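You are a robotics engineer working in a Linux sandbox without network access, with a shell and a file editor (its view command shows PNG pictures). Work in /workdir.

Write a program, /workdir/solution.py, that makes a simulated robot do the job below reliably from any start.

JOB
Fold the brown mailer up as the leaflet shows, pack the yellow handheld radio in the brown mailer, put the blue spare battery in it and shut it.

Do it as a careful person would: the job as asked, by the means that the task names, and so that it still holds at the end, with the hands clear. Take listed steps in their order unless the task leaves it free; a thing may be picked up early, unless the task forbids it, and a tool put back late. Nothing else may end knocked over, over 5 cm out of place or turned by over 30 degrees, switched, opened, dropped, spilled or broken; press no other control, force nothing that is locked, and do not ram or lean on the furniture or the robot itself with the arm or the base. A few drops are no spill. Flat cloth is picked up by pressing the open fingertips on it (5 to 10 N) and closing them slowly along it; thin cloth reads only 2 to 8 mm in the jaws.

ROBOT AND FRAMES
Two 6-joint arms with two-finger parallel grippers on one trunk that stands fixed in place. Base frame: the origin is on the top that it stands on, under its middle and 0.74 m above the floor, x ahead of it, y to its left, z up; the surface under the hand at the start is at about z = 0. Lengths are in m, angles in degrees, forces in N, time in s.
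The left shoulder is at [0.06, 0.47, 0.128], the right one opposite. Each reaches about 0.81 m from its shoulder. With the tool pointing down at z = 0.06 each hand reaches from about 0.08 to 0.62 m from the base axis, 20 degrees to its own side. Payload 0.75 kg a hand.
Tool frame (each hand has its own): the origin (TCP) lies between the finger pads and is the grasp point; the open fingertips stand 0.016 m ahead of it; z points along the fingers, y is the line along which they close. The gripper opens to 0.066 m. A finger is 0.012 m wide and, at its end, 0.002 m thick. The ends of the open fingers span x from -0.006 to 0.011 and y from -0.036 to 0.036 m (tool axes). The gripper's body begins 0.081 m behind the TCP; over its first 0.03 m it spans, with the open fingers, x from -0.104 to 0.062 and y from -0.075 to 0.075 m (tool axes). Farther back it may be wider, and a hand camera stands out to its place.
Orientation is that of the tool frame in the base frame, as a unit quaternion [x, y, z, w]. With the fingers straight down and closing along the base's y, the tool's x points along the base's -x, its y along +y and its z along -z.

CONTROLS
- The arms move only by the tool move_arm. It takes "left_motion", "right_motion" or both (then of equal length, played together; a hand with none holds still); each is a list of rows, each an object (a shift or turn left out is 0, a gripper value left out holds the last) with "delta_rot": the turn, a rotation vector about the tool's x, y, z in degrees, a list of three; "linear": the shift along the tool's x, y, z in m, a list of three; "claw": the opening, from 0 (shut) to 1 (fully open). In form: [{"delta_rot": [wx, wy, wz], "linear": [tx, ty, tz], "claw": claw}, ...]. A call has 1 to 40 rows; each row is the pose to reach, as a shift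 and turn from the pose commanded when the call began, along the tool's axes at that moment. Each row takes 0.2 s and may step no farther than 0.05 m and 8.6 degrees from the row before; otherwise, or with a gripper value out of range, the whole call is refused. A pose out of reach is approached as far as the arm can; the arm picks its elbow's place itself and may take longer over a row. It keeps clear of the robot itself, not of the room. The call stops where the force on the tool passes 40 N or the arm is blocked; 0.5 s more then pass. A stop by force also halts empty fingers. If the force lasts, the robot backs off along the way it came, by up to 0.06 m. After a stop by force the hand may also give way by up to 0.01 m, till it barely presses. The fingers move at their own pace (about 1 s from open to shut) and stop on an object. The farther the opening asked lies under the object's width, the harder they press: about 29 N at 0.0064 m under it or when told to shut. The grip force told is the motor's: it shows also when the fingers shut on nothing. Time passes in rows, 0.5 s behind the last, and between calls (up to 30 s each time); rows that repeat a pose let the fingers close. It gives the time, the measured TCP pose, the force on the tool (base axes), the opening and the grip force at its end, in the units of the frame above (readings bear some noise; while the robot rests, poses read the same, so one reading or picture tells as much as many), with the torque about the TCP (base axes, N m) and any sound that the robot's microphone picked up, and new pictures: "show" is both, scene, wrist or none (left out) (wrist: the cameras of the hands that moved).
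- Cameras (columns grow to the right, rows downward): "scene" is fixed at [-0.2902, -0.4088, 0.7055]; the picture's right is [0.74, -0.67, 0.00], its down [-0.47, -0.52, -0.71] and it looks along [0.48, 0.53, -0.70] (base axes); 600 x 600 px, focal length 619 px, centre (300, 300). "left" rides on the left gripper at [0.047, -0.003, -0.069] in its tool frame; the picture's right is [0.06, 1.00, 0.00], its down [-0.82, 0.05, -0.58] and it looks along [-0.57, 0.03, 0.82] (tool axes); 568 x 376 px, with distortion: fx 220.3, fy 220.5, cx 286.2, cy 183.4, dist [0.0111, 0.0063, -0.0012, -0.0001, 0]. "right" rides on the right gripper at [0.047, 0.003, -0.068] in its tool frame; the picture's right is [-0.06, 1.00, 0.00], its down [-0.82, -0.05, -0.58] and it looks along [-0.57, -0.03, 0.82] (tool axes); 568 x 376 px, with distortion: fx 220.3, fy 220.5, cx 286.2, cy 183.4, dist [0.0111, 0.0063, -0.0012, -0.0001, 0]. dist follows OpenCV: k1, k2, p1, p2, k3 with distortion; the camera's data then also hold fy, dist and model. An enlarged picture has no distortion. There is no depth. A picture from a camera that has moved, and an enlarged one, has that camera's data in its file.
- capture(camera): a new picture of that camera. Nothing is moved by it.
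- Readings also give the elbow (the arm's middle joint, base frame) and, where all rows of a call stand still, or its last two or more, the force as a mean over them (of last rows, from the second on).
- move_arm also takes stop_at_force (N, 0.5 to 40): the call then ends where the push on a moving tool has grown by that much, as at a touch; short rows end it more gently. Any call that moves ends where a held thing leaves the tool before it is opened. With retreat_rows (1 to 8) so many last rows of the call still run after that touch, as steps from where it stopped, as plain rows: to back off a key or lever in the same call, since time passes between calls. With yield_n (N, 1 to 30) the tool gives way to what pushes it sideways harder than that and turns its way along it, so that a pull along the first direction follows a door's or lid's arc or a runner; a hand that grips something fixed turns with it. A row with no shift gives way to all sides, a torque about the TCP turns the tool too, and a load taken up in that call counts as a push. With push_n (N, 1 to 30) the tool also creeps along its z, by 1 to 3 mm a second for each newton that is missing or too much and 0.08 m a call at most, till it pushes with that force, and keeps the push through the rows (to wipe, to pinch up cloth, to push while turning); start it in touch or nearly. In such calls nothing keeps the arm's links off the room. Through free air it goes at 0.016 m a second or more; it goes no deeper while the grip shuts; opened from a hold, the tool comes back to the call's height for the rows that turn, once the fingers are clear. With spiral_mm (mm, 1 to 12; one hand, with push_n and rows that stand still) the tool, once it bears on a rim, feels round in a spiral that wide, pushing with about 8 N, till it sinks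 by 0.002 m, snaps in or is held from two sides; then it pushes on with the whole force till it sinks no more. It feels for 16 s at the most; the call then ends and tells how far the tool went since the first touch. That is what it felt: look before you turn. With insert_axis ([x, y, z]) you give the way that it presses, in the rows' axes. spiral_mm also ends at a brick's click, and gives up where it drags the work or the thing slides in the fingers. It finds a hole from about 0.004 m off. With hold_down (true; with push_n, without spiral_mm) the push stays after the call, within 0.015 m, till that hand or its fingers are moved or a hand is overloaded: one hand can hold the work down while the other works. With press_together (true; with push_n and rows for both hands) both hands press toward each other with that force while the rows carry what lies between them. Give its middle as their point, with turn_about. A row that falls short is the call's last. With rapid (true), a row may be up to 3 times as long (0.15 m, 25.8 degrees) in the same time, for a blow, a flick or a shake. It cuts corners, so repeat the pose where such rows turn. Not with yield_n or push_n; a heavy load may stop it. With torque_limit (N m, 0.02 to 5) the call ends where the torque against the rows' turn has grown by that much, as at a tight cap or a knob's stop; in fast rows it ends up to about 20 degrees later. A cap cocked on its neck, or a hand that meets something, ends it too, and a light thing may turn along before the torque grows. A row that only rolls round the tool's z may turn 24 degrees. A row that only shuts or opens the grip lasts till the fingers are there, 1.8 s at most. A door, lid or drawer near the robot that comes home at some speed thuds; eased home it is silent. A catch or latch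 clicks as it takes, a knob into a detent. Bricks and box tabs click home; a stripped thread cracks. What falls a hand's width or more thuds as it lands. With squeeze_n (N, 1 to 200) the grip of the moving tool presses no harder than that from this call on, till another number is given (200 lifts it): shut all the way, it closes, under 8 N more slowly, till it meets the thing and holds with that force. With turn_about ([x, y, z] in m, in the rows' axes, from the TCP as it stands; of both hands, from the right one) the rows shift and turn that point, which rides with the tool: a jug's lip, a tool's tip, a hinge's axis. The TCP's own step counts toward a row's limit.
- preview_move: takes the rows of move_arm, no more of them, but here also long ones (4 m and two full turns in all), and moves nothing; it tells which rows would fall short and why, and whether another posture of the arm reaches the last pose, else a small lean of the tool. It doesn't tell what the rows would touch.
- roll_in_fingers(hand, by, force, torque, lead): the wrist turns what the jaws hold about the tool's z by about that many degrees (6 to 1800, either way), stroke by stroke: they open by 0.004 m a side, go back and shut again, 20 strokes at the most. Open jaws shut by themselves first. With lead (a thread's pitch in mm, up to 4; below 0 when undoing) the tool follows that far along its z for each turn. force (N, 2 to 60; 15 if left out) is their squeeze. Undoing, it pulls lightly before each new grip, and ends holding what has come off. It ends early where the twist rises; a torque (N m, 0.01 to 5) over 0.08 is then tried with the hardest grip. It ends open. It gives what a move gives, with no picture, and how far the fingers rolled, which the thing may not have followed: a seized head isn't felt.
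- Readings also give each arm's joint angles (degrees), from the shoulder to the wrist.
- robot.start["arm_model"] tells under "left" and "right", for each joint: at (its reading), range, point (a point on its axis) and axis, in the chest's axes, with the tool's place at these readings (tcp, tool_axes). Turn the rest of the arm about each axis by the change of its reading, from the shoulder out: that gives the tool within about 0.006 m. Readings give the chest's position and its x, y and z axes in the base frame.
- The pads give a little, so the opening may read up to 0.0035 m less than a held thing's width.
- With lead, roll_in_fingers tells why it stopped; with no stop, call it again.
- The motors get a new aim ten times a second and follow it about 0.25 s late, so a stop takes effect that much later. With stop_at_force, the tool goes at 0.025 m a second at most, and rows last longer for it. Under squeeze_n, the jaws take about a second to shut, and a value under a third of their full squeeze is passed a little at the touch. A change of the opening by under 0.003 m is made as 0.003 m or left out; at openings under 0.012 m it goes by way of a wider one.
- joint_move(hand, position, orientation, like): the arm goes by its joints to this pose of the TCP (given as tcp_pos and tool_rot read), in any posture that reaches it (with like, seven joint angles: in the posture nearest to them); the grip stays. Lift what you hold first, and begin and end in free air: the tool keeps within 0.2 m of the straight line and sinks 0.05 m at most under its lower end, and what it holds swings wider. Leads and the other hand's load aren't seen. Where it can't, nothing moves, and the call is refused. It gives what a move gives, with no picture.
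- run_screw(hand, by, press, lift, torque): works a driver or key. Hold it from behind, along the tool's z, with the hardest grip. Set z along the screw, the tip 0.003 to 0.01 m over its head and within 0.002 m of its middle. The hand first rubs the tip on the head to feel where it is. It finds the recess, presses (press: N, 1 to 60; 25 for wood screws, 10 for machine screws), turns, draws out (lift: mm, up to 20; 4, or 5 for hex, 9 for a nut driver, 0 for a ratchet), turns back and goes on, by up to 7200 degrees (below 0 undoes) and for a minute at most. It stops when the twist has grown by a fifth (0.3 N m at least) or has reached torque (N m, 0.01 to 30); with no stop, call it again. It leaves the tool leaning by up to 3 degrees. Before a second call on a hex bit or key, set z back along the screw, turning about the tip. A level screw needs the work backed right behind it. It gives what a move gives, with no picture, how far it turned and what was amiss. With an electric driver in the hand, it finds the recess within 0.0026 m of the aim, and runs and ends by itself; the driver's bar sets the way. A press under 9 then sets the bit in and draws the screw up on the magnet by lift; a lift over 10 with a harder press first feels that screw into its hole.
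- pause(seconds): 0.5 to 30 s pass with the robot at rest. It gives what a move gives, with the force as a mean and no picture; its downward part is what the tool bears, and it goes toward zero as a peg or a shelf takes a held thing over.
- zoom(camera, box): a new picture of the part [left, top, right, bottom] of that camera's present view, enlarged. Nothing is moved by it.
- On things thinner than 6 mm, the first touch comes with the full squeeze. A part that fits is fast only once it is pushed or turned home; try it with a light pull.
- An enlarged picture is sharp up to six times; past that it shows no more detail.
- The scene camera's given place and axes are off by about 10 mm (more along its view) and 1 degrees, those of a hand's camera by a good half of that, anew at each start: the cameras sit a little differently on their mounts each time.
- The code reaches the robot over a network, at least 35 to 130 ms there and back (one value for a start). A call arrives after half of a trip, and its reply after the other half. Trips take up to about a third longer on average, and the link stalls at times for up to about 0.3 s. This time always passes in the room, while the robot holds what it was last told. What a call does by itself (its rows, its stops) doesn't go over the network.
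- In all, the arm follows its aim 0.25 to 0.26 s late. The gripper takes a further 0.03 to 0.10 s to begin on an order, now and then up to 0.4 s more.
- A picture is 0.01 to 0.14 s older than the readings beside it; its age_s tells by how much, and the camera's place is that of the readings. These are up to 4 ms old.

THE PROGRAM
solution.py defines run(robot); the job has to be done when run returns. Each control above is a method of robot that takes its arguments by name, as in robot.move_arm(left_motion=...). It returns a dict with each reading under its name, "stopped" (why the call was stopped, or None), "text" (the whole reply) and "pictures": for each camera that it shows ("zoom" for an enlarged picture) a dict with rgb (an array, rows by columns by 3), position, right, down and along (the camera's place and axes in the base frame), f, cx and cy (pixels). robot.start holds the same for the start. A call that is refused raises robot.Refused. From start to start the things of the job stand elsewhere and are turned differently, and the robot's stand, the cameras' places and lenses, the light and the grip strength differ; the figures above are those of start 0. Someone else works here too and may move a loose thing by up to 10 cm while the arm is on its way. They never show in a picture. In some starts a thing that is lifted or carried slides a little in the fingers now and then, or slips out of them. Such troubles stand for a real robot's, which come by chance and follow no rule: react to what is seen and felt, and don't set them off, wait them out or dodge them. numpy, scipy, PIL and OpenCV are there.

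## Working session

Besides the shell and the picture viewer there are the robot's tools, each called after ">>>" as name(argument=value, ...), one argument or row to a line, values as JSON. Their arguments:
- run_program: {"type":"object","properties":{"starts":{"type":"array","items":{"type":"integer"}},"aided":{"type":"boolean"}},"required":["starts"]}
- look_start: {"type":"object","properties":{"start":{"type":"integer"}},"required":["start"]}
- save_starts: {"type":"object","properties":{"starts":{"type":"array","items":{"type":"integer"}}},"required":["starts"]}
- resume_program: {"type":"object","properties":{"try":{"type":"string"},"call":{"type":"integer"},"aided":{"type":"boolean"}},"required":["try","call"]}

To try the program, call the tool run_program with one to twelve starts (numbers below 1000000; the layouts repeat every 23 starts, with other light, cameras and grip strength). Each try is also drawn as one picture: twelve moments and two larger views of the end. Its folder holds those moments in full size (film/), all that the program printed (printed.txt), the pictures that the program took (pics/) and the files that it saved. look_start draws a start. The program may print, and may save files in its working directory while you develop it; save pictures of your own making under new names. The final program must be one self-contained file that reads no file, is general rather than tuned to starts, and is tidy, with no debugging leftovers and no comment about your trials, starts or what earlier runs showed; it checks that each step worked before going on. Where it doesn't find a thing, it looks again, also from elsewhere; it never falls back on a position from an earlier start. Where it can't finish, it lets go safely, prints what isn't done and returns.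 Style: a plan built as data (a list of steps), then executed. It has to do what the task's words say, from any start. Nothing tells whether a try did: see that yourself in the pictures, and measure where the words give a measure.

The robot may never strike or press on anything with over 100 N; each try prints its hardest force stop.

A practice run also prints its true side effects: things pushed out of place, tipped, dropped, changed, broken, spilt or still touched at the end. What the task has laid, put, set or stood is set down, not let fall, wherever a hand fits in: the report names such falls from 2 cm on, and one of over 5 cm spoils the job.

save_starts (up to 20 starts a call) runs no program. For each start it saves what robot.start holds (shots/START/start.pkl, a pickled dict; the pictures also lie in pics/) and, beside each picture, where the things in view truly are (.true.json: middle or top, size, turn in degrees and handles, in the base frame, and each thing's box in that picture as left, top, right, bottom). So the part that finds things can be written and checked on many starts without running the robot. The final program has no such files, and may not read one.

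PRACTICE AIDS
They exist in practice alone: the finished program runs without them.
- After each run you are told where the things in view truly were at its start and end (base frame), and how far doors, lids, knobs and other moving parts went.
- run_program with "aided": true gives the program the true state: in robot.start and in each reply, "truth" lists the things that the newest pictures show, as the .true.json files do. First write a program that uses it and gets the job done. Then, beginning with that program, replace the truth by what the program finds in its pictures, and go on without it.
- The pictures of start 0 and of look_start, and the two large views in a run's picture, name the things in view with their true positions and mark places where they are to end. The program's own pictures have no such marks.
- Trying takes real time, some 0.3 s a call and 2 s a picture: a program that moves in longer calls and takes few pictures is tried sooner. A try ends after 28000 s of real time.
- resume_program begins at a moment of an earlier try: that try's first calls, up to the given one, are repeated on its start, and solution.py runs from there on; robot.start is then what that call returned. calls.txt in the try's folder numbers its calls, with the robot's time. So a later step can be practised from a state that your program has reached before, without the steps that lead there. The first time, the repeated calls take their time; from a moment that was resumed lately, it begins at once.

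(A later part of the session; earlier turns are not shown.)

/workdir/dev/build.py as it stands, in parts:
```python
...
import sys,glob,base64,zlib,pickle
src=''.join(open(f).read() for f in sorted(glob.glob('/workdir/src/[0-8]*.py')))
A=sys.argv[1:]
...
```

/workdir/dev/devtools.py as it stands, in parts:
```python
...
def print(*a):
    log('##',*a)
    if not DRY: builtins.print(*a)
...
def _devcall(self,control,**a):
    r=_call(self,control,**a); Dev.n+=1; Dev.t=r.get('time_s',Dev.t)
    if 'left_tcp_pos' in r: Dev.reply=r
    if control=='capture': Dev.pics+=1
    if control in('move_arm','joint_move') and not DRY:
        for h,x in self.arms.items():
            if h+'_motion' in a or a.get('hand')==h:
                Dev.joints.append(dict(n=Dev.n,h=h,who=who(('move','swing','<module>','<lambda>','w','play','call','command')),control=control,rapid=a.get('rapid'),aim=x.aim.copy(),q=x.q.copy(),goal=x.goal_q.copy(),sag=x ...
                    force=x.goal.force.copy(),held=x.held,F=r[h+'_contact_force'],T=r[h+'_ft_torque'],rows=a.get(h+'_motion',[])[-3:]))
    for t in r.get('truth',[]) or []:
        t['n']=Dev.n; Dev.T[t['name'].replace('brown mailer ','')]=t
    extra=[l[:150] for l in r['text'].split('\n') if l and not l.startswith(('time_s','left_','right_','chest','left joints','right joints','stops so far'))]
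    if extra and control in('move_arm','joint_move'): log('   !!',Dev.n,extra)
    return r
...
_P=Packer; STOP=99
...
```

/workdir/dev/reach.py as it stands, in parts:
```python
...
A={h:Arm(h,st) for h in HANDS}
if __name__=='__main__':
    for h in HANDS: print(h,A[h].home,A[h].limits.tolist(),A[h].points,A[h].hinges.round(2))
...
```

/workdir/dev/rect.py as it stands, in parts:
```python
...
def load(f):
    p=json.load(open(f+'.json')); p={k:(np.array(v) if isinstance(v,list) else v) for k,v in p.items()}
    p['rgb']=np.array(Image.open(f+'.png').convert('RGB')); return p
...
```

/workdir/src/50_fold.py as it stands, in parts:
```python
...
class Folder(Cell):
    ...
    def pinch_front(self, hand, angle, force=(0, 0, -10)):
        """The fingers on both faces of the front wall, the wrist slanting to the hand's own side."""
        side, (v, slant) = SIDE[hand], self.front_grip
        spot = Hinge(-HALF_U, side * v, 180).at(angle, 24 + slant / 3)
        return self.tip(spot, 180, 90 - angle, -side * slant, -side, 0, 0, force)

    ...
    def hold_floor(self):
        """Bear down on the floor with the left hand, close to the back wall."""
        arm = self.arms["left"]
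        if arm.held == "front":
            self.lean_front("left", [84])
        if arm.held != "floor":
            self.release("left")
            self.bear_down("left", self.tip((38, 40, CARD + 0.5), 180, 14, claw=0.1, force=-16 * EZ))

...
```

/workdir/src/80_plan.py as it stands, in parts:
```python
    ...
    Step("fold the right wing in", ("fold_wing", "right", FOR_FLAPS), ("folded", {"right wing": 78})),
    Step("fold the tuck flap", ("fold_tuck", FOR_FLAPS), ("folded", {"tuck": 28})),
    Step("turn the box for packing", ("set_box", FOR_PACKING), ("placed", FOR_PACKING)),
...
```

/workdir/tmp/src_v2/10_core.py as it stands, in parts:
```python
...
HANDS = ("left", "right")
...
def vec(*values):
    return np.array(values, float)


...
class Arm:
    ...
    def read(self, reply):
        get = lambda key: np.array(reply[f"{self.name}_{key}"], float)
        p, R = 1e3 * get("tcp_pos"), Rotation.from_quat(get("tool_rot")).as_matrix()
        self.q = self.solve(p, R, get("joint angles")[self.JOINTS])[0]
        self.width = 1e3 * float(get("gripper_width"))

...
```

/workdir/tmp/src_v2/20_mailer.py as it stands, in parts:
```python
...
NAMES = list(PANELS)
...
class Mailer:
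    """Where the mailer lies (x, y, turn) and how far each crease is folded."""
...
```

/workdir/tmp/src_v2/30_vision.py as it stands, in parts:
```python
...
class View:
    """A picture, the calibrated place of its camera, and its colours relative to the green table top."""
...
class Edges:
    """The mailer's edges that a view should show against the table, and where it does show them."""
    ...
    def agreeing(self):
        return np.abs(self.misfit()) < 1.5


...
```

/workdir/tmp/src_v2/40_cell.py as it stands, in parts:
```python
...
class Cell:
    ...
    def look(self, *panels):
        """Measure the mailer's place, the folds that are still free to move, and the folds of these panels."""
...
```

```bash
cd /workdir && cat > dev/jfit.py <<'E'
import pickle,glob,sys,numpy as np
np.set_printoptions(precision=2,suppress=True,linewidth=200)
FR=np.array((0.20, 0.42, 0.42, 0.14, 0.06, 0.20))
for d in sorted(glob.glob('runs/%s_start*'%sys.argv[1])):
    J=pickle.load(open(d+'/joints.pkl','rb'))
    for h in('left','right'):
        R=[j for j in J if j['h']==h and not j['held'] and not j['force'].any() and j['control']=='move_arm' and any(k in j['who'] for k in('calibrate','retire','approach','leave','recover','withdraw','settle'))]
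        e=np.array([j['q']-j['aim'] for j in R]); L=np.array([j['lean'] for j in R]); S=np.array([j['sag'] for j in R])
        fr=[];sg=[];sd=[];sd0=[]
        for k in range(6):
            A=np.c_[-L[:,k],S[:,k]] if k in(1,2,4) else -L[:,k:k+1]
            x=np.linalg.lstsq(A,e[:,k],rcond=None)[0]; fr.append(x[0]); sg.append(x[1] if len(x)>1 else 0); sd.append((e[:,k]-A@x).std()); sd0.append(np.sqrt(((e[:,k]+FR[k]*L[:,k]-S[:,k])**2).mean()))
        print(d[-8:],h[0],len(R),'fr',np.array(fr),'sag',np.array(sg)[[1,2,4]],'sd',np.array(sd),'was',np.array(sd0))
E
python3 dev/jfit.py 053
```

```text
3_start0 l 13 fr [0.25 0.42 0.46 0.12 0.23 0.24] sag [1.09 0.97 0.73] sd [0.17 0.18 0.18 0.21 0.16 0.24] was [0.19 0.19 0.18 0.24 0.23 0.29]
3_start0 r 15 fr [0.17 0.77 0.47 0.22 0.14 0.23] sag [ 0.99  1.3  -1.4 ] sd [0.12 0.17 0.22 0.14 0.2  0.15] was [0.12 0.38 0.3  0.16 0.26 0.16]
_start11 l 12 fr [0.34 0.45 0.58 0.16 0.22 0.32] sag [1.02 0.96 0.73] sd [0.14 0.1  0.11 0.11 0.16 0.24] was [0.2  0.11 0.2  0.16 0.23 0.27]
_start11 r 15 fr [0.22 0.72 0.6  0.14 0.22 0.18] sag [1.06 0.95 2.25] sd [0.11 0.14 0.2  0.19 0.19 0.22] was [0.11 0.3  0.26 0.19 0.28 0.22]
_start18 l 21 fr [0.38 0.34 0.58 0.17 0.3  0.42] sag [ 1.26  1.09 -0.67] sd [0.33 0.32 0.24 0.23 0.35 0.35] was [0.39 0.35 0.28 0.24 0.41 0.41]
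_start18 r 19 fr [0.26 0.45 0.49 0.6  0.23 0.68] sag [0.93 0.73 7.51] sd [1.3  1.06 0.92 0.89 0.65 1.88] was [1.56 1.07 0.94 1.11 0.75 2.31]
3_start2 l 14 fr [0.33 0.33 0.46 0.08 0.14 0.13] sag [1.03 0.99 3.04] sd [0.17 0.2  0.23 0.19 0.17 0.26] was [0.23 0.22 0.23 0.25 0.22 0.28]
3_start2 r 13 fr [0.2  0.67 0.55 0.09 0.11 0.25] sag [1.03 0.83 0.88] sd [0.08 0.19 0.25 0.19 0.29 0.21] was [0.09 0.3  0.29 0.19 0.31 0.21]
_start21 l 13 fr [0.23 0.5  0.47 0.27 0.22 0.26] sag [ 1.21  0.89 -0.49] sd [0.14 0.19 0.15 0.26 0.16 0.33] was [0.15 0.22 0.18 0.25 0.21 0.36]
_start21 r 14 fr [0.19 0.67 0.55 0.33 0.23 0.42] sag [1.03 0.93 1.36] sd [0.23 0.19 0.17 0.27 0.22 0.37] was [0.23 0.3  0.22 0.26 0.28 0.44]
3_start3 l 50 fr [0.34 0.38 0.66 0.15 0.28 0.32] sag [ 0.91  1.14 -0.2 ] sd [0.33 0.32 0.36 0.26 0.36 0.47] was [0.36 0.33 0.43 0.23 0.41 0.49]
3_start3 r 46 fr [0.34 0.67 0.41 0.16 0.25 0.27] sag [0.98 1.03 1.83] sd [0.21 0.31 0.43 0.21 0.35 0.28] was [0.25 0.39 0.43 0.19 0.4  0.29]
3_start8 l 36 fr [0.21 0.38 0.53 0.17 0.17 0.26] sag [ 1.18  1.05 -0.  ] sd [0.24 0.28 0.29 0.27 0.26 0.36] was [0.25 0.3  0.31 0.24 0.28 0.4 ]
3_start8 r 31 fr [0.27 0.58 0.4  0.04 0.14 0.33] sag [ 0.89  1.28 -0.41] sd [0.19 0.25 0.42 0.19 0.35 0.29] was [0.21 0.32 0.45 0.21 0.37 0.32]
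3_start9 l 40 fr [0.14 0.32 0.53 0.15 0.28 0.25] sag [ 0.98  0.98 -0.21] sd [0.26 0.2  0.22 0.26 0.21 0.41] was [0.27 0.22 0.25 0.27 0.27 0.42]
3_start9 r 36 fr [1.09 0.99 0.88 1.91 1.23 2.8 ] sag [  0.83   1.54 -18.21] sd [2.24 1.02 0.9  4.43 1.97 6.36] was [2.5  1.2  1.07 5.26 2.48 7.7 ]
```

```bash
cd /workdir && ls runs/053_start0/pics | head -8; ls runs/053_start0/pics | wc -l; cat > dev/jfit2.py <<'E'
import pickle,glob,sys,numpy as np
np.set_printoptions(precision=2,suppress=True,linewidth=200)
J=[j for p in sys.argv[1:] for d in sorted(glob.glob('runs/%s_start*'%p)) for j in pickle.load(open(d+'/joints.pkl','rb'))]
R0=[j for j in J if not j['held'] and not j['force'].any() and j['control']=='move_arm' and any(k in j['who'] for k in('calibrate','retire','approach','leave','recover','withdraw','settle','take','release')) and np.abs(j['q']-j['aim']).max()<2.2]
for name,sel in (('left',lambda j:j['h']=='left'),('right',lambda j:j['h']=='right'),('both',lambda j:1),('rapid',lambda j:j['rapid']),('slow',lambda j:not j['rapid']),('rested',lambda j:len(j['rows'])>1 and j['rows'][-1]==j['rows'][-2])):
    R=[j for j in R0 if sel(j)]
    e=np.array([j['q']-j['aim'] for j in R]); L=np.array([j['lean'] for j in R]); S=np.array([j['sag'] for j in R])
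    print(name,len(R),'mean|sag|',np.abs(S).mean(0))
    for k in range(6):
        A=np.c_[-L[:,k],-L[:,k]*np.abs(S[:,k]),S[:,k],np.ones(len(L))] if k in(1,2,4) else np.c_[-L[:,k],np.ones(len(L))]
        x=np.linalg.lstsq(A,e[:,k],rcond=None)[0]; print('  ',k,x,round((e[:,k]-A@x).std(),2),end='')
    print()
E
python3 dev/jfit2.py 053
```

```text
000_left.json
000_left.png
000_right.json
000_right.png
000_scene.json
000_scene.png
003_scene.json
003_scene.png
72
left 258 mean|sag| [0.   0.41 0.55 0.08 0.04 0.01]
   0 [ 0.27 -0.02] 0.28   1 [0.19 0.48 1.03 0.05] 0.24   2 [0.24 0.53 0.82 0.11] 0.27   3 [ 0.14 -0.  ] 0.25   4 [ 0.27 -1.97  2.19 -0.03] 0.28   5 [ 0.26 -0.03] 0.41
right 186 mean|sag| [0.   1.01 0.6  0.11 0.06 0.02]
   0 [ 0.25 -0.  ] 0.18   1 [-0.05  0.71  1.17 -0.17] 0.21   2 [ 1.61 -1.85  2.89 -1.07] 0.34   3 [ 0.14 -0.05] 0.22   4 [ 0.28 -1.69  1.55 -0.05] 0.29   5 [ 0.28 -0.  ] 0.27
both 444 mean|sag| [0.   0.66 0.57 0.1  0.05 0.01]
   0 [ 0.26 -0.01] 0.25   1 [0.18 0.48 0.93 0.08] 0.23   2 [ 0.44  0.13  1.14 -0.05] 0.31   3 [ 0.14 -0.02] 0.24   4 [ 0.26 -1.54  1.56 -0.03] 0.28   5 [ 0.27 -0.02] 0.36
rapid 147 mean|sag| [0.   0.63 0.59 0.06 0.04 0.01]
   0 [0.27 0.01] 0.29   1 [0.26 0.26 0.77 0.14] 0.26   2 [ 0.84 -0.58  0.86  0.12] 0.38   3 [ 0.11 -0.07] 0.21   4 [ 0.41 -5.56  4.55 -0.13] 0.32   5 [0.3  0.02] 0.39
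slow 297 mean|sag| [0.   0.68 0.56 0.11 0.05 0.02]
   0 [ 0.25 -0.02] 0.22   1 [0.14 0.57 0.98 0.06] 0.21   2 [0.24 0.51 1.05 0.  ] 0.27   3 [ 0.14 -0.  ] 0.25   4 [ 0.21 -0.3   1.09 -0.02] 0.25   5 [ 0.25 -0.04] 0.34
rested 284 mean|sag| [0.   0.68 0.57 0.11 0.05 0.02]
   0 [ 0.25 -0.01] 0.24   1 [0.13 0.54 0.89 0.14] 0.22   2 [ 0.61 -0.21  0.71  0.17] 0.3   3 [ 0.16 -0.03] 0.24   4 [ 0.17 -1.58  2.64 -0.05] 0.26   5 [0.29 0.  ] 0.34
```

```bash
cd /workdir && cat > dev/veval.py <<'E'
"""veval.py [-all] [-p=dx,dy,dt] runs... : replay the looks of runs with the present sources; lists the bad ones"""
import sys,glob,pickle,time,os
exec(''.join(open(f).read() for f in sorted(glob.glob('/workdir/src/[0-8]*.py'))))
np.set_printoptions(precision=0,suppress=True,linewidth=200)
TN={'front':'front wall','back':'back wall','lid':'lid','tuck':'tuck flap'}
for h in HANDS: TN.update({f'{h} front ear':f'{h} front ear',f'{h} back ear':f'{h} back ear',f'{h} wing':f'{h} lid wing',f'{h} outer':f'{h} outer wall',f'{h} spine':f'{h} wall top',f'{h} inner':f'{h} inner wall'})
def mkview(d,n,cam,lens,pose):
    rgb=cv2.imread(f'{d}/pics/{n:03d}_{cam}.png')[...,::-1]
    p,R=pose
    return View(dict(rgb=rgb,position=p/1e3,right=R[:,0],down=R[:,1],along=R[:,2],**lens),None,np.zeros(6))
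class A: held=None
def replay(d,L,shift=0):
    c=object.__new__(Packer); c.mailer=m=Mailer(); m.place[:],m.folds[:]=L['was']; m.place+=shift; c.fast=set(L['fast'])
    V={cam:mkview(d,n,cam,lens,pose) for n,cam,lens,pose in L['views']}
    c.arms={h:A() for h in HANDS}
    for h in HANDS:
        if h not in V: c.arms[h].held=L.get('held',{}).get(h,'x')
    c.view=lambda k:V[k]; c.V=V; c.err=None
    try: c.look(*L['panels'])
    except Failed as e: c.err=e
    return c
def one(job):
    d,shift=job; out=[]; LL=[L for L in pickle.load(open(d+'/looks.pkl','rb')) if L['who']!='find']; offs=[]
    for L in LL:
        t=time.time(); c=replay(d,L,shift); m=c.mailer; T=L['truth']; b=T['brown mailer']
        off=m.place-vec(1e3*b['centre'][0],1e3*b['centre'][1],b['yaw']+90); off[2]=(off[2]+180)%360-180
        fe={n:m[n]-T[TN[n]]['now'] for n in NAMES[1:] if TN[n] in T and (n in L['panels'] or abs(m[n]-T[TN[n]]['now'])>14)}
        E=[Edges(v,m,3) for v in c.V.values()]
        out.append((d,L['n'],L['who'],off,fe,[(e.agreeing().sum(),e.expected) for e in E],c.err,time.time()-t))
    return out
if __name__=='__main__':
    from multiprocessing import Pool
    shift=next((vec(*map(float,a[3:].split(','))) for a in sys.argv if a.startswith('-p=')),0)
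    D=[d for p in sys.argv[1:] if p[0]!='-' for d in sorted(glob.glob(f'/workdir/runs/{p}*')) if os.path.exists(d+'/looks.pkl')]
    n=bad=0; tt=0
    for out in Pool(2).map(one,[(d,shift) for d in D],1):
        if not out: continue
        o0=np.median([o[3] for o in out[:5]],0)
        for d,k,who,off,fe,q,err,t in out:
            e=off-o0; big={short:round(v) for short,v in fe.items() if abs(v)>(22 if 'spine' in short or 'inner' in short else 9)}; isbad=np.hypot(*e[:2])>8 or abs(e[2])>3 or big or err
            n+=1; bad+=bool(isbad); tt+=t
            if isbad or '-all' in sys.argv: print(d[14:],k,who[:22],e,big,'/'.join(f'{a}:{b}' for a,b in q),err or '')
    print(bad,'bad of',n,'mean time',round(tt/n,2))
E
OMP_NUM_THREADS=1 python3 dev/veval.py 052 053 | cut -c1-170
```

```text
[ WARN:0@1.578] global loadsave.cpp:275 findDecoder imread_('/workdir/runs/052_start0/pics/035_left.png'): can't open/read file: check file path/integrity
[ WARN:0@1.587] global loadsave.cpp:275 findDecoder imread_('/workdir/runs/052_start18/pics/041_left.png'): can't open/read file: check file path/integrity
[ WARN:0@1.592] global loadsave.cpp:275 findDecoder imread_('/workdir/runs/052_start21/pics/035_left.png'): can't open/read file: check file path/integrity
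[ WARN:0@1.599] global loadsave.cpp:275 findDecoder imread_('/workdir/runs/053_start0/pics/037_left.png'): can't open/read file: check file path/integrity
[ WARN:0@1.605] global loadsave.cpp:275 findDecoder imread_('/workdir/runs/053_start11/pics/037_left.png'): can't open/read file: check file path/integrity
[ WARN:0@1.609] global loadsave.cpp:275 findDecoder imread_('/workdir/runs/052_start3/pics/035_left.png'): can't open/read file: check file path/integrity
[ WARN:0@1.611] global loadsave.cpp:275 findDecoder imread_('/workdir/runs/053_start18/pics/038_left.png'): can't open/read file: check file path/integrity
[ WARN:0@1.614] global loadsave.cpp:275 findDecoder imread_('/workdir/runs/053_start2/pics/036_left.png'): can't open/read file: check file path/integrity
[ WARN:0@1.615] global loadsave.cpp:275 findDecoder imread_('/workdir/runs/053_start21/pics/037_left.png'): can't open/read file: check file path/integrity
[ WARN:0@1.622] global loadsave.cpp:275 findDecoder imread_('/workdir/runs/053_start3/pics/042_left.png'): can't open/read file: check file path/integrity
[ WARN:0@1.622] global loadsave.cpp:275 findDecoder imread_('/workdir/runs/053_start8/pics/037_left.png'): can't open/read file: check file path/integrity
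[ WARN:0@1.626] global loadsave.cpp:275 findDecoder imread_('/workdir/runs/053_start9/pics/035_left.png'): can't open/read file: check file path/integrity
multiprocessing.pool.RemoteTraceback: 
"""
Traceback (most recent call last):
  File "/workdir/dev/veval.py", line 25, in one
    t=time.time(); c=replay(d,L,shift); m=c.mailer; T=L['truth']; b=T['brown mailer']
                     ~~~~~~^^^^^^^^^^^
  File "/workdir/dev/veval.py", line 14, in replay
    V={cam:mkview(d,n,cam,lens,pose) for n,cam,lens,pose in L['views']}
           ~~~~~~^^^^^^^^^^^^^^^^^^^
  File "/workdir/dev/veval.py", line 8, in mkview
    rgb=cv2.imread(f'{d}/pics/{n:03d}_{cam}.png')[...,::-1]
        ~~~~~~~~~~~~~~~~~~~~~~~~~~~~~~~~~~~~~~~~~^^^^^^^^^^
TypeError: 'NoneType' object is not subscriptable
"""

The above exception was the direct cause of the following exception:

Traceback (most recent call last):
  File "/workdir/dev/veval.py", line 36, in <module>
    for out in Pool(2).map(one,[(d,shift) for d in D],1):
               ~~~~~~~~~~~^^^^^^^^^^^^^^^^^^^^^^^^^^^^^^
TypeError: 'NoneType' object is not subscriptable
```

```bash
cd /workdir && ls runs/053_start0/pics | grep png | tr '\n' ' '; echo; ls runs/052_start18/pics | grep -c png; grep -c capture runs/052_start18/calls.txt; sed -n '36,40p' runs/053_start0/calls.txt; df -h /workdir | tail -1; du -sh runs
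```

```text
000_left.png 000_right.png 000_scene.png 003_scene.png 005_left.png 008_left.png 010_left.png 013_left.png 015_left.png 018_left.png 022_right.png 024_right.png 027_right.png 029_right.png 032_right.png 034_right.png 046_left.png 047_right.png 048_scene.png 058_left.png 059_scene.png 070_right.png 071_scene.png 079_right.png 080_scene.png 089_right.png 090_scene.png 093_left.png 094_right.png 095_scene.png 108_right.png 109_scene.png 116_left.png 117_scene.png 128_right.png 129_scene.png 
121
118
36 70.2 s move_arm
37 70.4 s capture
38 70.5 s capture
39 70.7 s capture
40 73.9 s move_arm
/dev/vda        252G  2.4G   79G   3% /
818M	runs
```

```bash
cd /workdir && python3 - <<'E'
p='dev/veval.py'; s=open(p).read()
s=s.replace("""    rgb=cv2.imread(f'{d}/pics/{n:03d}_{cam}.png')[...,::-1]
""","""    f=picfile(d,n); assert f.endswith(cam+'.png'),(f,cam)
    rgb=cv2.imread(f)[...,::-1]
""").replace("def mkview(","""_P={}
def picfile(d,n):
    if d not in _P:
        C=[int(l.split()[0]) for l in open(d+'/calls.txt') if 'capture' in l]; F=sorted(glob.glob(d+'/pics/*.png'),key=lambda f:int(f.split('/')[-1].split('_')[0]))
        _P[d]=dict(zip(C[::-1],F[::-1]))
    return _P[d][n]
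def mkview(""")
open(p,'w').write(s)
E
OMP_NUM_THREADS=1 python3 dev/veval.py 052 053 2>&1 | grep -v 053_start3 | cut -c1-170
```

```text
052_start18 85 run<_run_code [-1.  0. -0.] {'front': -34} 154:278/264:414 
052_start18 117 run<_run_code [-0. -0. -0.] {'front': -20} 105:264/283:508 
052_start18 184 run<_run_code [-1.  1. -1.] {'front': -15} 86:220/226:498 
052_start18 264 run<_run_code [-0.  2.  0.] {'left outer': -39} 129:227/130:367 
052_start18 333 run<_run_code [-0. -0.  0.] {'lid': 18} 115:293/129:379 
052_start3 134 run<_run_code [-1.  1.  0.] {'front': -21} 97:216/246:503 
052_start3 204 take<stand_back [ 1.  0. -0.] {'lid': 28} 112:168/200:254/365:533 
052_start3 230 locked [-1. -0.  0.] {'right inner': 27} 242:401/248:392/339:486 
052_start3 240 recover [-0.  1.  0.] {'right inner': 26} 257:398/225:370/364:499 
052_start3 269 recover [ 0.  1. -0.] {'right outer': 46, 'right spine': 49} 167:349/198:389/295:491 
052_start3 298 recover [ 0. -0.  0.] {'right outer': 49, 'right spine': 49} 195:375/203:398/288:493 
26 bad of 189 mean time 0.93
```

```bash
cd /workdir && wc -l src/*.py && cat src/10_core.py
```

```text
  340 src/10_core.py
  129 src/20_mailer.py
  211 src/30_vision.py
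   55 src/35_items.py
  204 src/40_cell.py
  381 src/50_fold.py
  127 src/60_shut.py
  109 src/70_pack.py
   65 src/80_plan.py
 1621 total
"""Fold a cardboard mailer, pack a radio and its spare battery in it, and shut it. Lengths are in mm, angles in degrees."""

import re
from collections import namedtuple

import cv2
import numpy as np
from scipy.ndimage import map_coordinates
from scipy.optimize import minimize
from scipy.spatial.transform import Rotation

HANDS = ("left", "right")
SIDE = {"left": 1, "right": -1}
OTHER = {"left": "right", "right": "left"}
OPENING = 66.0
TIP = 16.0
EX, EY, EZ = np.eye(3)


class Failed(Exception):
    """A step did not have its effect."""


# ---------------------------------------------------------------- geometry

def vec(*values):
    return np.array(values, float)


def unit(v):
    v = np.asarray(v, float)
    return v / np.linalg.norm(v)


def sin(degrees):
    return np.sin(np.radians(degrees))


def cos(degrees):
    return np.cos(np.radians(degrees))


def spin(rotvec):
    """Rotation matrix of a rotation vector in degrees."""
    return cv2.Rodrigues(np.radians(np.asarray(rotvec, float)))[0]


def turn_of(matrix):
    """Rotation vector of a rotation matrix, in degrees."""
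    return Rotation.from_matrix(matrix).as_rotvec(degrees=True)


def heading(azimuth):
    return vec(cos(azimuth), sin(azimuth), 0)


def axes(along, closing):
    """Tool axes with the fingers along one direction and closing along the other."""
    z = unit(along)
    y = unit(closing - z * (z @ closing))
    return np.c_[np.cross(y, z), y, z]


# ---------------------------------------------------------------- arms

class Arm:
    """Kinematics of one arm, its calibration and a model of its soft joints."""

    JOINTS = [0, 1, 3, 4, 5, 6]
    FRICTION = vec(0.20, 0.42, 0.42, 0.14, 0.06, 0.20)   # degrees of dead band, each way
    SOFTNESS = vec(0.85, 0.275, 0.27, 1.0, 0.34, 5.6)    # degrees per N m
    SAG = vec(0.0, 0.145, 0.16, 1.0, 0.3, 1.0)           # degrees per N m of own weight
    MASSES = (0.8, 0.32, 0.41, 0.12, 0.7)

    def __init__(self, name, start):
        model = start["arm_model"][name]
        chest = np.array(start["chest position"])
        pick = lambda key: np.array(model[key], float)[self.JOINTS]
        self.name = name
        self.home, self.limits = pick("at"), pick("range")
        self.points = 1e3 * (pick("point") + chest)
        self.hinges = np.array([unit(a) for a in pick("axis")])
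        self.tcp = 1e3 * (np.array(model["tcp"]) + chest)
        self.frame = Rotation.from_matrix(np.array(model["tool_axes"]).T).as_matrix()
        self.zero = np.zeros(6)         # true joint angles minus read ones
        self.mount = np.zeros(6)        # shift and turn of the camera on its mount
        self.lean = np.zeros(6)         # side of the dead band that each joint was last sent to
        self.trim = np.zeros(6)         # correction learnt while settling
        self.held = None                # what the hand holds or bears on
        self.least = -1.0               # the opening under which it has lost that
        self.q = self.home.copy()
        self.read(start)
        self.aim = self.q - self.sag(self.q)
        self.goal = Way(*self.pose(), claw=self.width / OPENING)
        self.goal_q = self.q.copy()

    def chain(self, q):
        """TCP, tool axes, joint points and joint axes at these joint angles."""
        turn, shift, points, hinges = np.eye(3), np.zeros(3), [], []
        for point, hinge, angle in zip(self.points, self.hinges, q - self.home):
            points.append(turn @ point + shift)
            hinges.append(turn @ hinge)
            step = spin(hinge * angle)
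            shift = shift + turn @ (point - step @ point)
            turn = turn @ step
        return turn @ self.tcp + shift, turn @ self.frame, np.array(points), np.array(hinges)

    def solve(self, p, R, q):
        """Joint angles for a pose, searched from q, and how far they miss it."""
        q = q.copy()
        for _ in range(40):
            p0, R0, points, hinges = self.chain(q)
            error = np.r_[p - p0, 3 * turn_of(R @ R0.T)]
            if np.abs(error).max() < 0.01:
                break
            J = np.vstack([np.radians(np.cross(hinges, p0 - points)).T, 3 * hinges.T])
            step = np.linalg.solve(J.T @ J + 1e-3 * np.eye(6), J.T @ error)
            q = np.clip(q + step * min(1, 20 / np.abs(step).max()), *self.limits.T)
        return q, np.linalg.norm(error)

    def sag(self, q):
        p, R, points, hinges = self.chain(q)
        centres = [0.3 * points[1] + 0.7 * points[2], *(points[2:5] + points[3:6]) / 2, p - R @ vec(10, 0, 115)]
        torque = np.zeros(6)
        for joint, (mass, centre) in enumerate(zip(self.MASSES, centres), 2):
            torque[:joint] -= 9.81e-3 * mass * np.cross(hinges[:joint], centre - points[:joint])[:, 2]
        return self.SAG * torque

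    def give(self, q, force, at):
        """How much farther the joints must be aimed to press with this force at a point of the tool."""
        p, R, points, hinges = self.chain(q)
        return self.SOFTNESS * 1e-3 * (np.cross(hinges, p + R @ at - points) @ force)

    def read(self, reply):
        get = lambda key: np.array(reply[f"{self.name}_{key}"], float)
        p, R = 1e3 * get("tcp_pos"), Rotation.from_quat(get("tool_rot")).as_matrix()
        self.q = self.solve(p, R, get("joint angles")[self.JOINTS])[0]
        self.width = 1e3 * float(get("gripper_width"))

    def halt(self):
        """Make the present pose the way point."""
        self.goal_q, self.trim = self.q.copy(), np.zeros(6)
        self.goal = Way(*self.pose(), claw=0.0 if self.held else min(1.0, self.width / OPENING))

    def hold(self, thing=None, least=-1.0):
        self.held, self.least = thing, least

    def pose(self):
        return self.chain(self.q + self.zero)[:2]

    def point(self, at):
        p, R = self.pose()
        return p + R @ at

    def miss(self):
        """How far the working point of the tool is from where the present way point wants it."""
        return self.point(self.goal.at) - self.goal.p - self.goal.R @ self.goal.at

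    def anchor(self):
        """Let the present way point follow a new calibration."""
        self.goal.p, self.goal.R = self.chain(self.goal_q + self.zero)[:2]

    def posture(self, way, near=None):
        """Joint readings at a way point: with the elbow up and the wrist bent down, or near the given ones."""
        if near is None:
            wrist, side = way.p - 220 * way.R[:, 2] - self.points[0], SIDE[self.name]
            waist = -side * np.degrees(np.arctan2(wrist[1], wrist[0]))
            yaw = side * (np.degrees(np.arctan2(way.R[1, 1], way.R[0, 1])) - 90)
            near = vec(waist, 10, 100, 0, 70, (waist + yaw + 180) % 360 - 180)
        q, miss = self.solve(way.p, way.R, near + self.zero)
        if miss > 2:
            raise Failed(f"the {self.name} hand cannot reach {way.p.round()}")
        return q - self.zero

    def aim_for(self, way, q):
        """Joint aims that bring the joints to q and the tool to press as the way point says."""
        self.lean = np.clip(self.lean + (q - self.goal_q) / 0.15, -1, 1)
        self.goal, self.goal_q = way, q
        return q - self.sag(q) + self.FRICTION * self.lean + self.give(q, way.force, way.at) + self.trim


class Way:
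    """A way point: true TCP, tool axes, opening, and the force to exert at a point of the tool."""

    def __init__(self, p, R, claw=None, force=(0, 0, 0), at=(0, 0, TIP)):
        self.p, self.R, self.claw = np.array(p, float), R, claw
        self.force, self.at = np.array(force, float), np.array(at, float)

    def but(self, shift=(0, 0, 0), claw=None, force=None):
        return Way(self.p + shift, self.R, self.claw if claw is None else claw,
                   self.force if force is None else force, self.at)

    def back(self, distance):
        """The same, drawn back along the fingers and pressing on nothing."""
        return self.but(-distance * self.R[:, 2], force=(0, 0, 0))

    def towards(self, other, share):
        mix = lambda a, b: a + (b - a) * share
        R = self.R @ spin(share * turn_of(self.R.T @ other.R))
        at = mix(self.at, other.at)
        p = mix(self.p + self.R @ self.at, other.p + other.R @ other.at) - R @ at
        return Way(p, R, mix(self.claw, other.claw), mix(self.force, other.force), at)

    def rows_to(self, other, step):
        turn = np.linalg.norm(turn_of(self.R.T @ other.R))
        return max(np.linalg.norm(other.p - self.p) / step, turn / min(7, 0.6 * step),
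                   abs(other.claw - self.claw) / 0.16, np.linalg.norm(other.force - self.force) / (1 + step), 1)


class Rig:
    """The robot, moved in true coordinates (mm)."""

    def __init__(self, robot):
        self.robot = robot
        self.arms = {hand: Arm(hand, robot.start) for hand in HANDS}
        self.clicks = 0

    def call(self, control, **arguments):
        try:
            reply = getattr(self.robot, control)(**arguments)
        except self.robot.Refused as refusal:
            raise Failed(f"{control} was refused: {refusal}")
        self.clicks += sum(line.count("click") for line in reply["text"].splitlines() if line.startswith("heard"))
        if "left_tcp_pos" in reply:
            for arm in self.arms.values():
                arm.read(reply)
        return reply

    def command(self, hand, aim):
        """Go by the joints; this also tells exactly what the arm is commanded to."""
        arm = self.arms[hand]
        arm.aim, (p, R) = aim, arm.chain(aim)[:2]
        self.call("joint_move", hand=hand, position=(p / 1e3).tolist(), like=np.insert(aim, 2, 0).tolist(),
                  orientation=Rotation.from_matrix(R).as_quat().tolist())

    def halt(self):
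        """Let both arms rest where they are, whatever they were last told."""
        for hand, arm in self.arms.items():
            arm.halt()
            self.command(hand, arm.q - arm.sag(arm.q))

    def jump(self, hand, way):
        arm = self.arms[hand]
        arm.trim = np.zeros(6)
        self.command(hand, arm.aim_for(way.but(claw=arm.goal.claw), arm.posture(way)))

    def move(self, paths, speed=100, rest=0, **options):
        """Follow lists of way points, one list for each hand that moves, side by side. Speed is in mm/s."""
        aims = {hand: [] for hand in paths}
        for hand in paths:
            self.arms[hand].anchor()
        for index in range(max(map(len, paths.values()))):
            legs = {}
            for hand, path in paths.items():
                begin, end = self.arms[hand].goal, path[min(index, len(path) - 1)]
                legs[hand] = begin, end.but(claw=begin.claw if end.claw is None else None)
            count = int(np.ceil(max(a.rows_to(b, 0.2 * speed) for a, b in legs.values()) - 1e-6))
            for hand, (begin, end) in legs.items():
                arm = self.arms[hand]
                for row in range(1, count + 1):
                    way = begin.towards(end, row / count)
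                    aims[hand].append((arm.aim_for(way, arm.posture(way, arm.goal_q)), way.claw))
        self.play({hand: rows + rows[-1:] * rest for hand, rows in aims.items()}, **options)

    def swing(self, paths, rest=0):
        """Go briskly through way points in free air, joint by joint."""
        aims = {}
        for hand, path in paths.items():
            arm, aims[hand] = self.arms[hand], []
            arm.trim = np.zeros(6)
            for way in path:
                way = way.but(claw=arm.goal.claw if way.claw is None else None)
                begin, end = arm.goal_q, arm.posture(way)
                poses = [arm.chain(q)[:2] for q in np.linspace(begin, end, 9)]
                count = max(np.abs(end - begin).max() / 14, *(
                    8 * max(np.linalg.norm(p1 - p0) / 55, np.linalg.norm(turn_of(R0.T @ R1)) / 16)
                    for (p0, R0), (p1, R1) in zip(poses, poses[1:])))
                for q in np.linspace(begin, end, int(count) + 2)[1:]:
                    aims[hand].append((arm.aim_for(way, q), way.claw))
        count = max(map(len, aims.values())) + rest
        self.play({hand: rows + rows[-1:] * (count - len(rows)) for hand, rows in aims.items()}, rapid=True)

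    def paced(self, aims, scale):
        """The same rows, with more put in where a step would be too long."""
        last, rows = {hand: self.arms[hand].aim for hand in aims}, {hand: [] for hand in aims}
        for step in zip(*aims.values()):
            size = 0
            for hand, (aim, _) in zip(aims, step):
                (p0, R0), (p1, R1) = (self.arms[hand].chain(q)[:2] for q in (last[hand], aim))
                size = max(size, np.linalg.norm(p1 - p0) / 46, np.linalg.norm(turn_of(R0.T @ R1)) / 8)
            for hand, (aim, claw) in zip(aims, step):
                rows[hand] += [(q, claw) for q in np.linspace(last[hand], aim, int(size / scale) + 2)[1:]]
                last[hand] = aim
        return rows

    def play(self, aims, **options):
        """Send rows of joint aims. Card that only passes between the fingers may leave them; what is held may not."""
        aims = self.paced(aims, 3 if options.get("rapid") else 1)
        while any(aims.values()):
            motions = {}
            for hand, rows in aims.items():
                arm = self.arms[hand]
                p0, R0 = arm.chain(arm.aim)[:2]
                motions[hand + "_motion"] = motion = []
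                for arm.aim, claw in rows[:40]:
                    p, R = arm.chain(arm.aim)[:2]
                    motion.append({"linear": (R0.T @ (p - p0) / 1e3).tolist(),
                                   "delta_rot": turn_of(R0.T @ R).tolist(), "claw": float(np.clip(claw, 0, 1))})
            reply, done = self.call("move_arm", **motions, **options), 40
            stopped = reply["stopped"]
            for hand, arm in self.arms.items():
                if arm.width < arm.least:
                    lost = arm.held
                    arm.hold()
                    raise Failed(f"the {lost} slipped out of the {hand} hand")
            if stopped and "left the tool" not in stopped:
                raise Failed(f"a move was stopped: {stopped}")
            if stopped:
                row = re.search(r"row (\d+)", stopped)
                done = int(row.group(1)) if row else 1
            for hand, rows in aims.items():
                if stopped or f"{hand} hand out of reach" in reply["text"]:
                    self.command(hand, rows[:done][-1][0])
            aims = {hand: rows[done:] for hand, rows in aims.items()}

    def settle(self, hands, within=1.2, tries=2):
        """Trim the aims of hands in free air until they stand at their way points."""
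        for _ in range(tries):
            aims = {}
            for hand in hands:
                arm = self.arms[hand]
                if np.linalg.norm(arm.miss()) < within:
                    continue
                error = arm.goal_q - arm.q
                lean = np.clip(arm.lean + error / 0.15, -1, 1)
                step = 0.8 * error + arm.FRICTION * (lean - arm.lean)
                arm.lean, arm.trim = lean, arm.trim + 0.8 * error
                aims[hand] = [(arm.aim + step, arm.goal.claw)] * 2
            if aims:
                self.play(aims)
```

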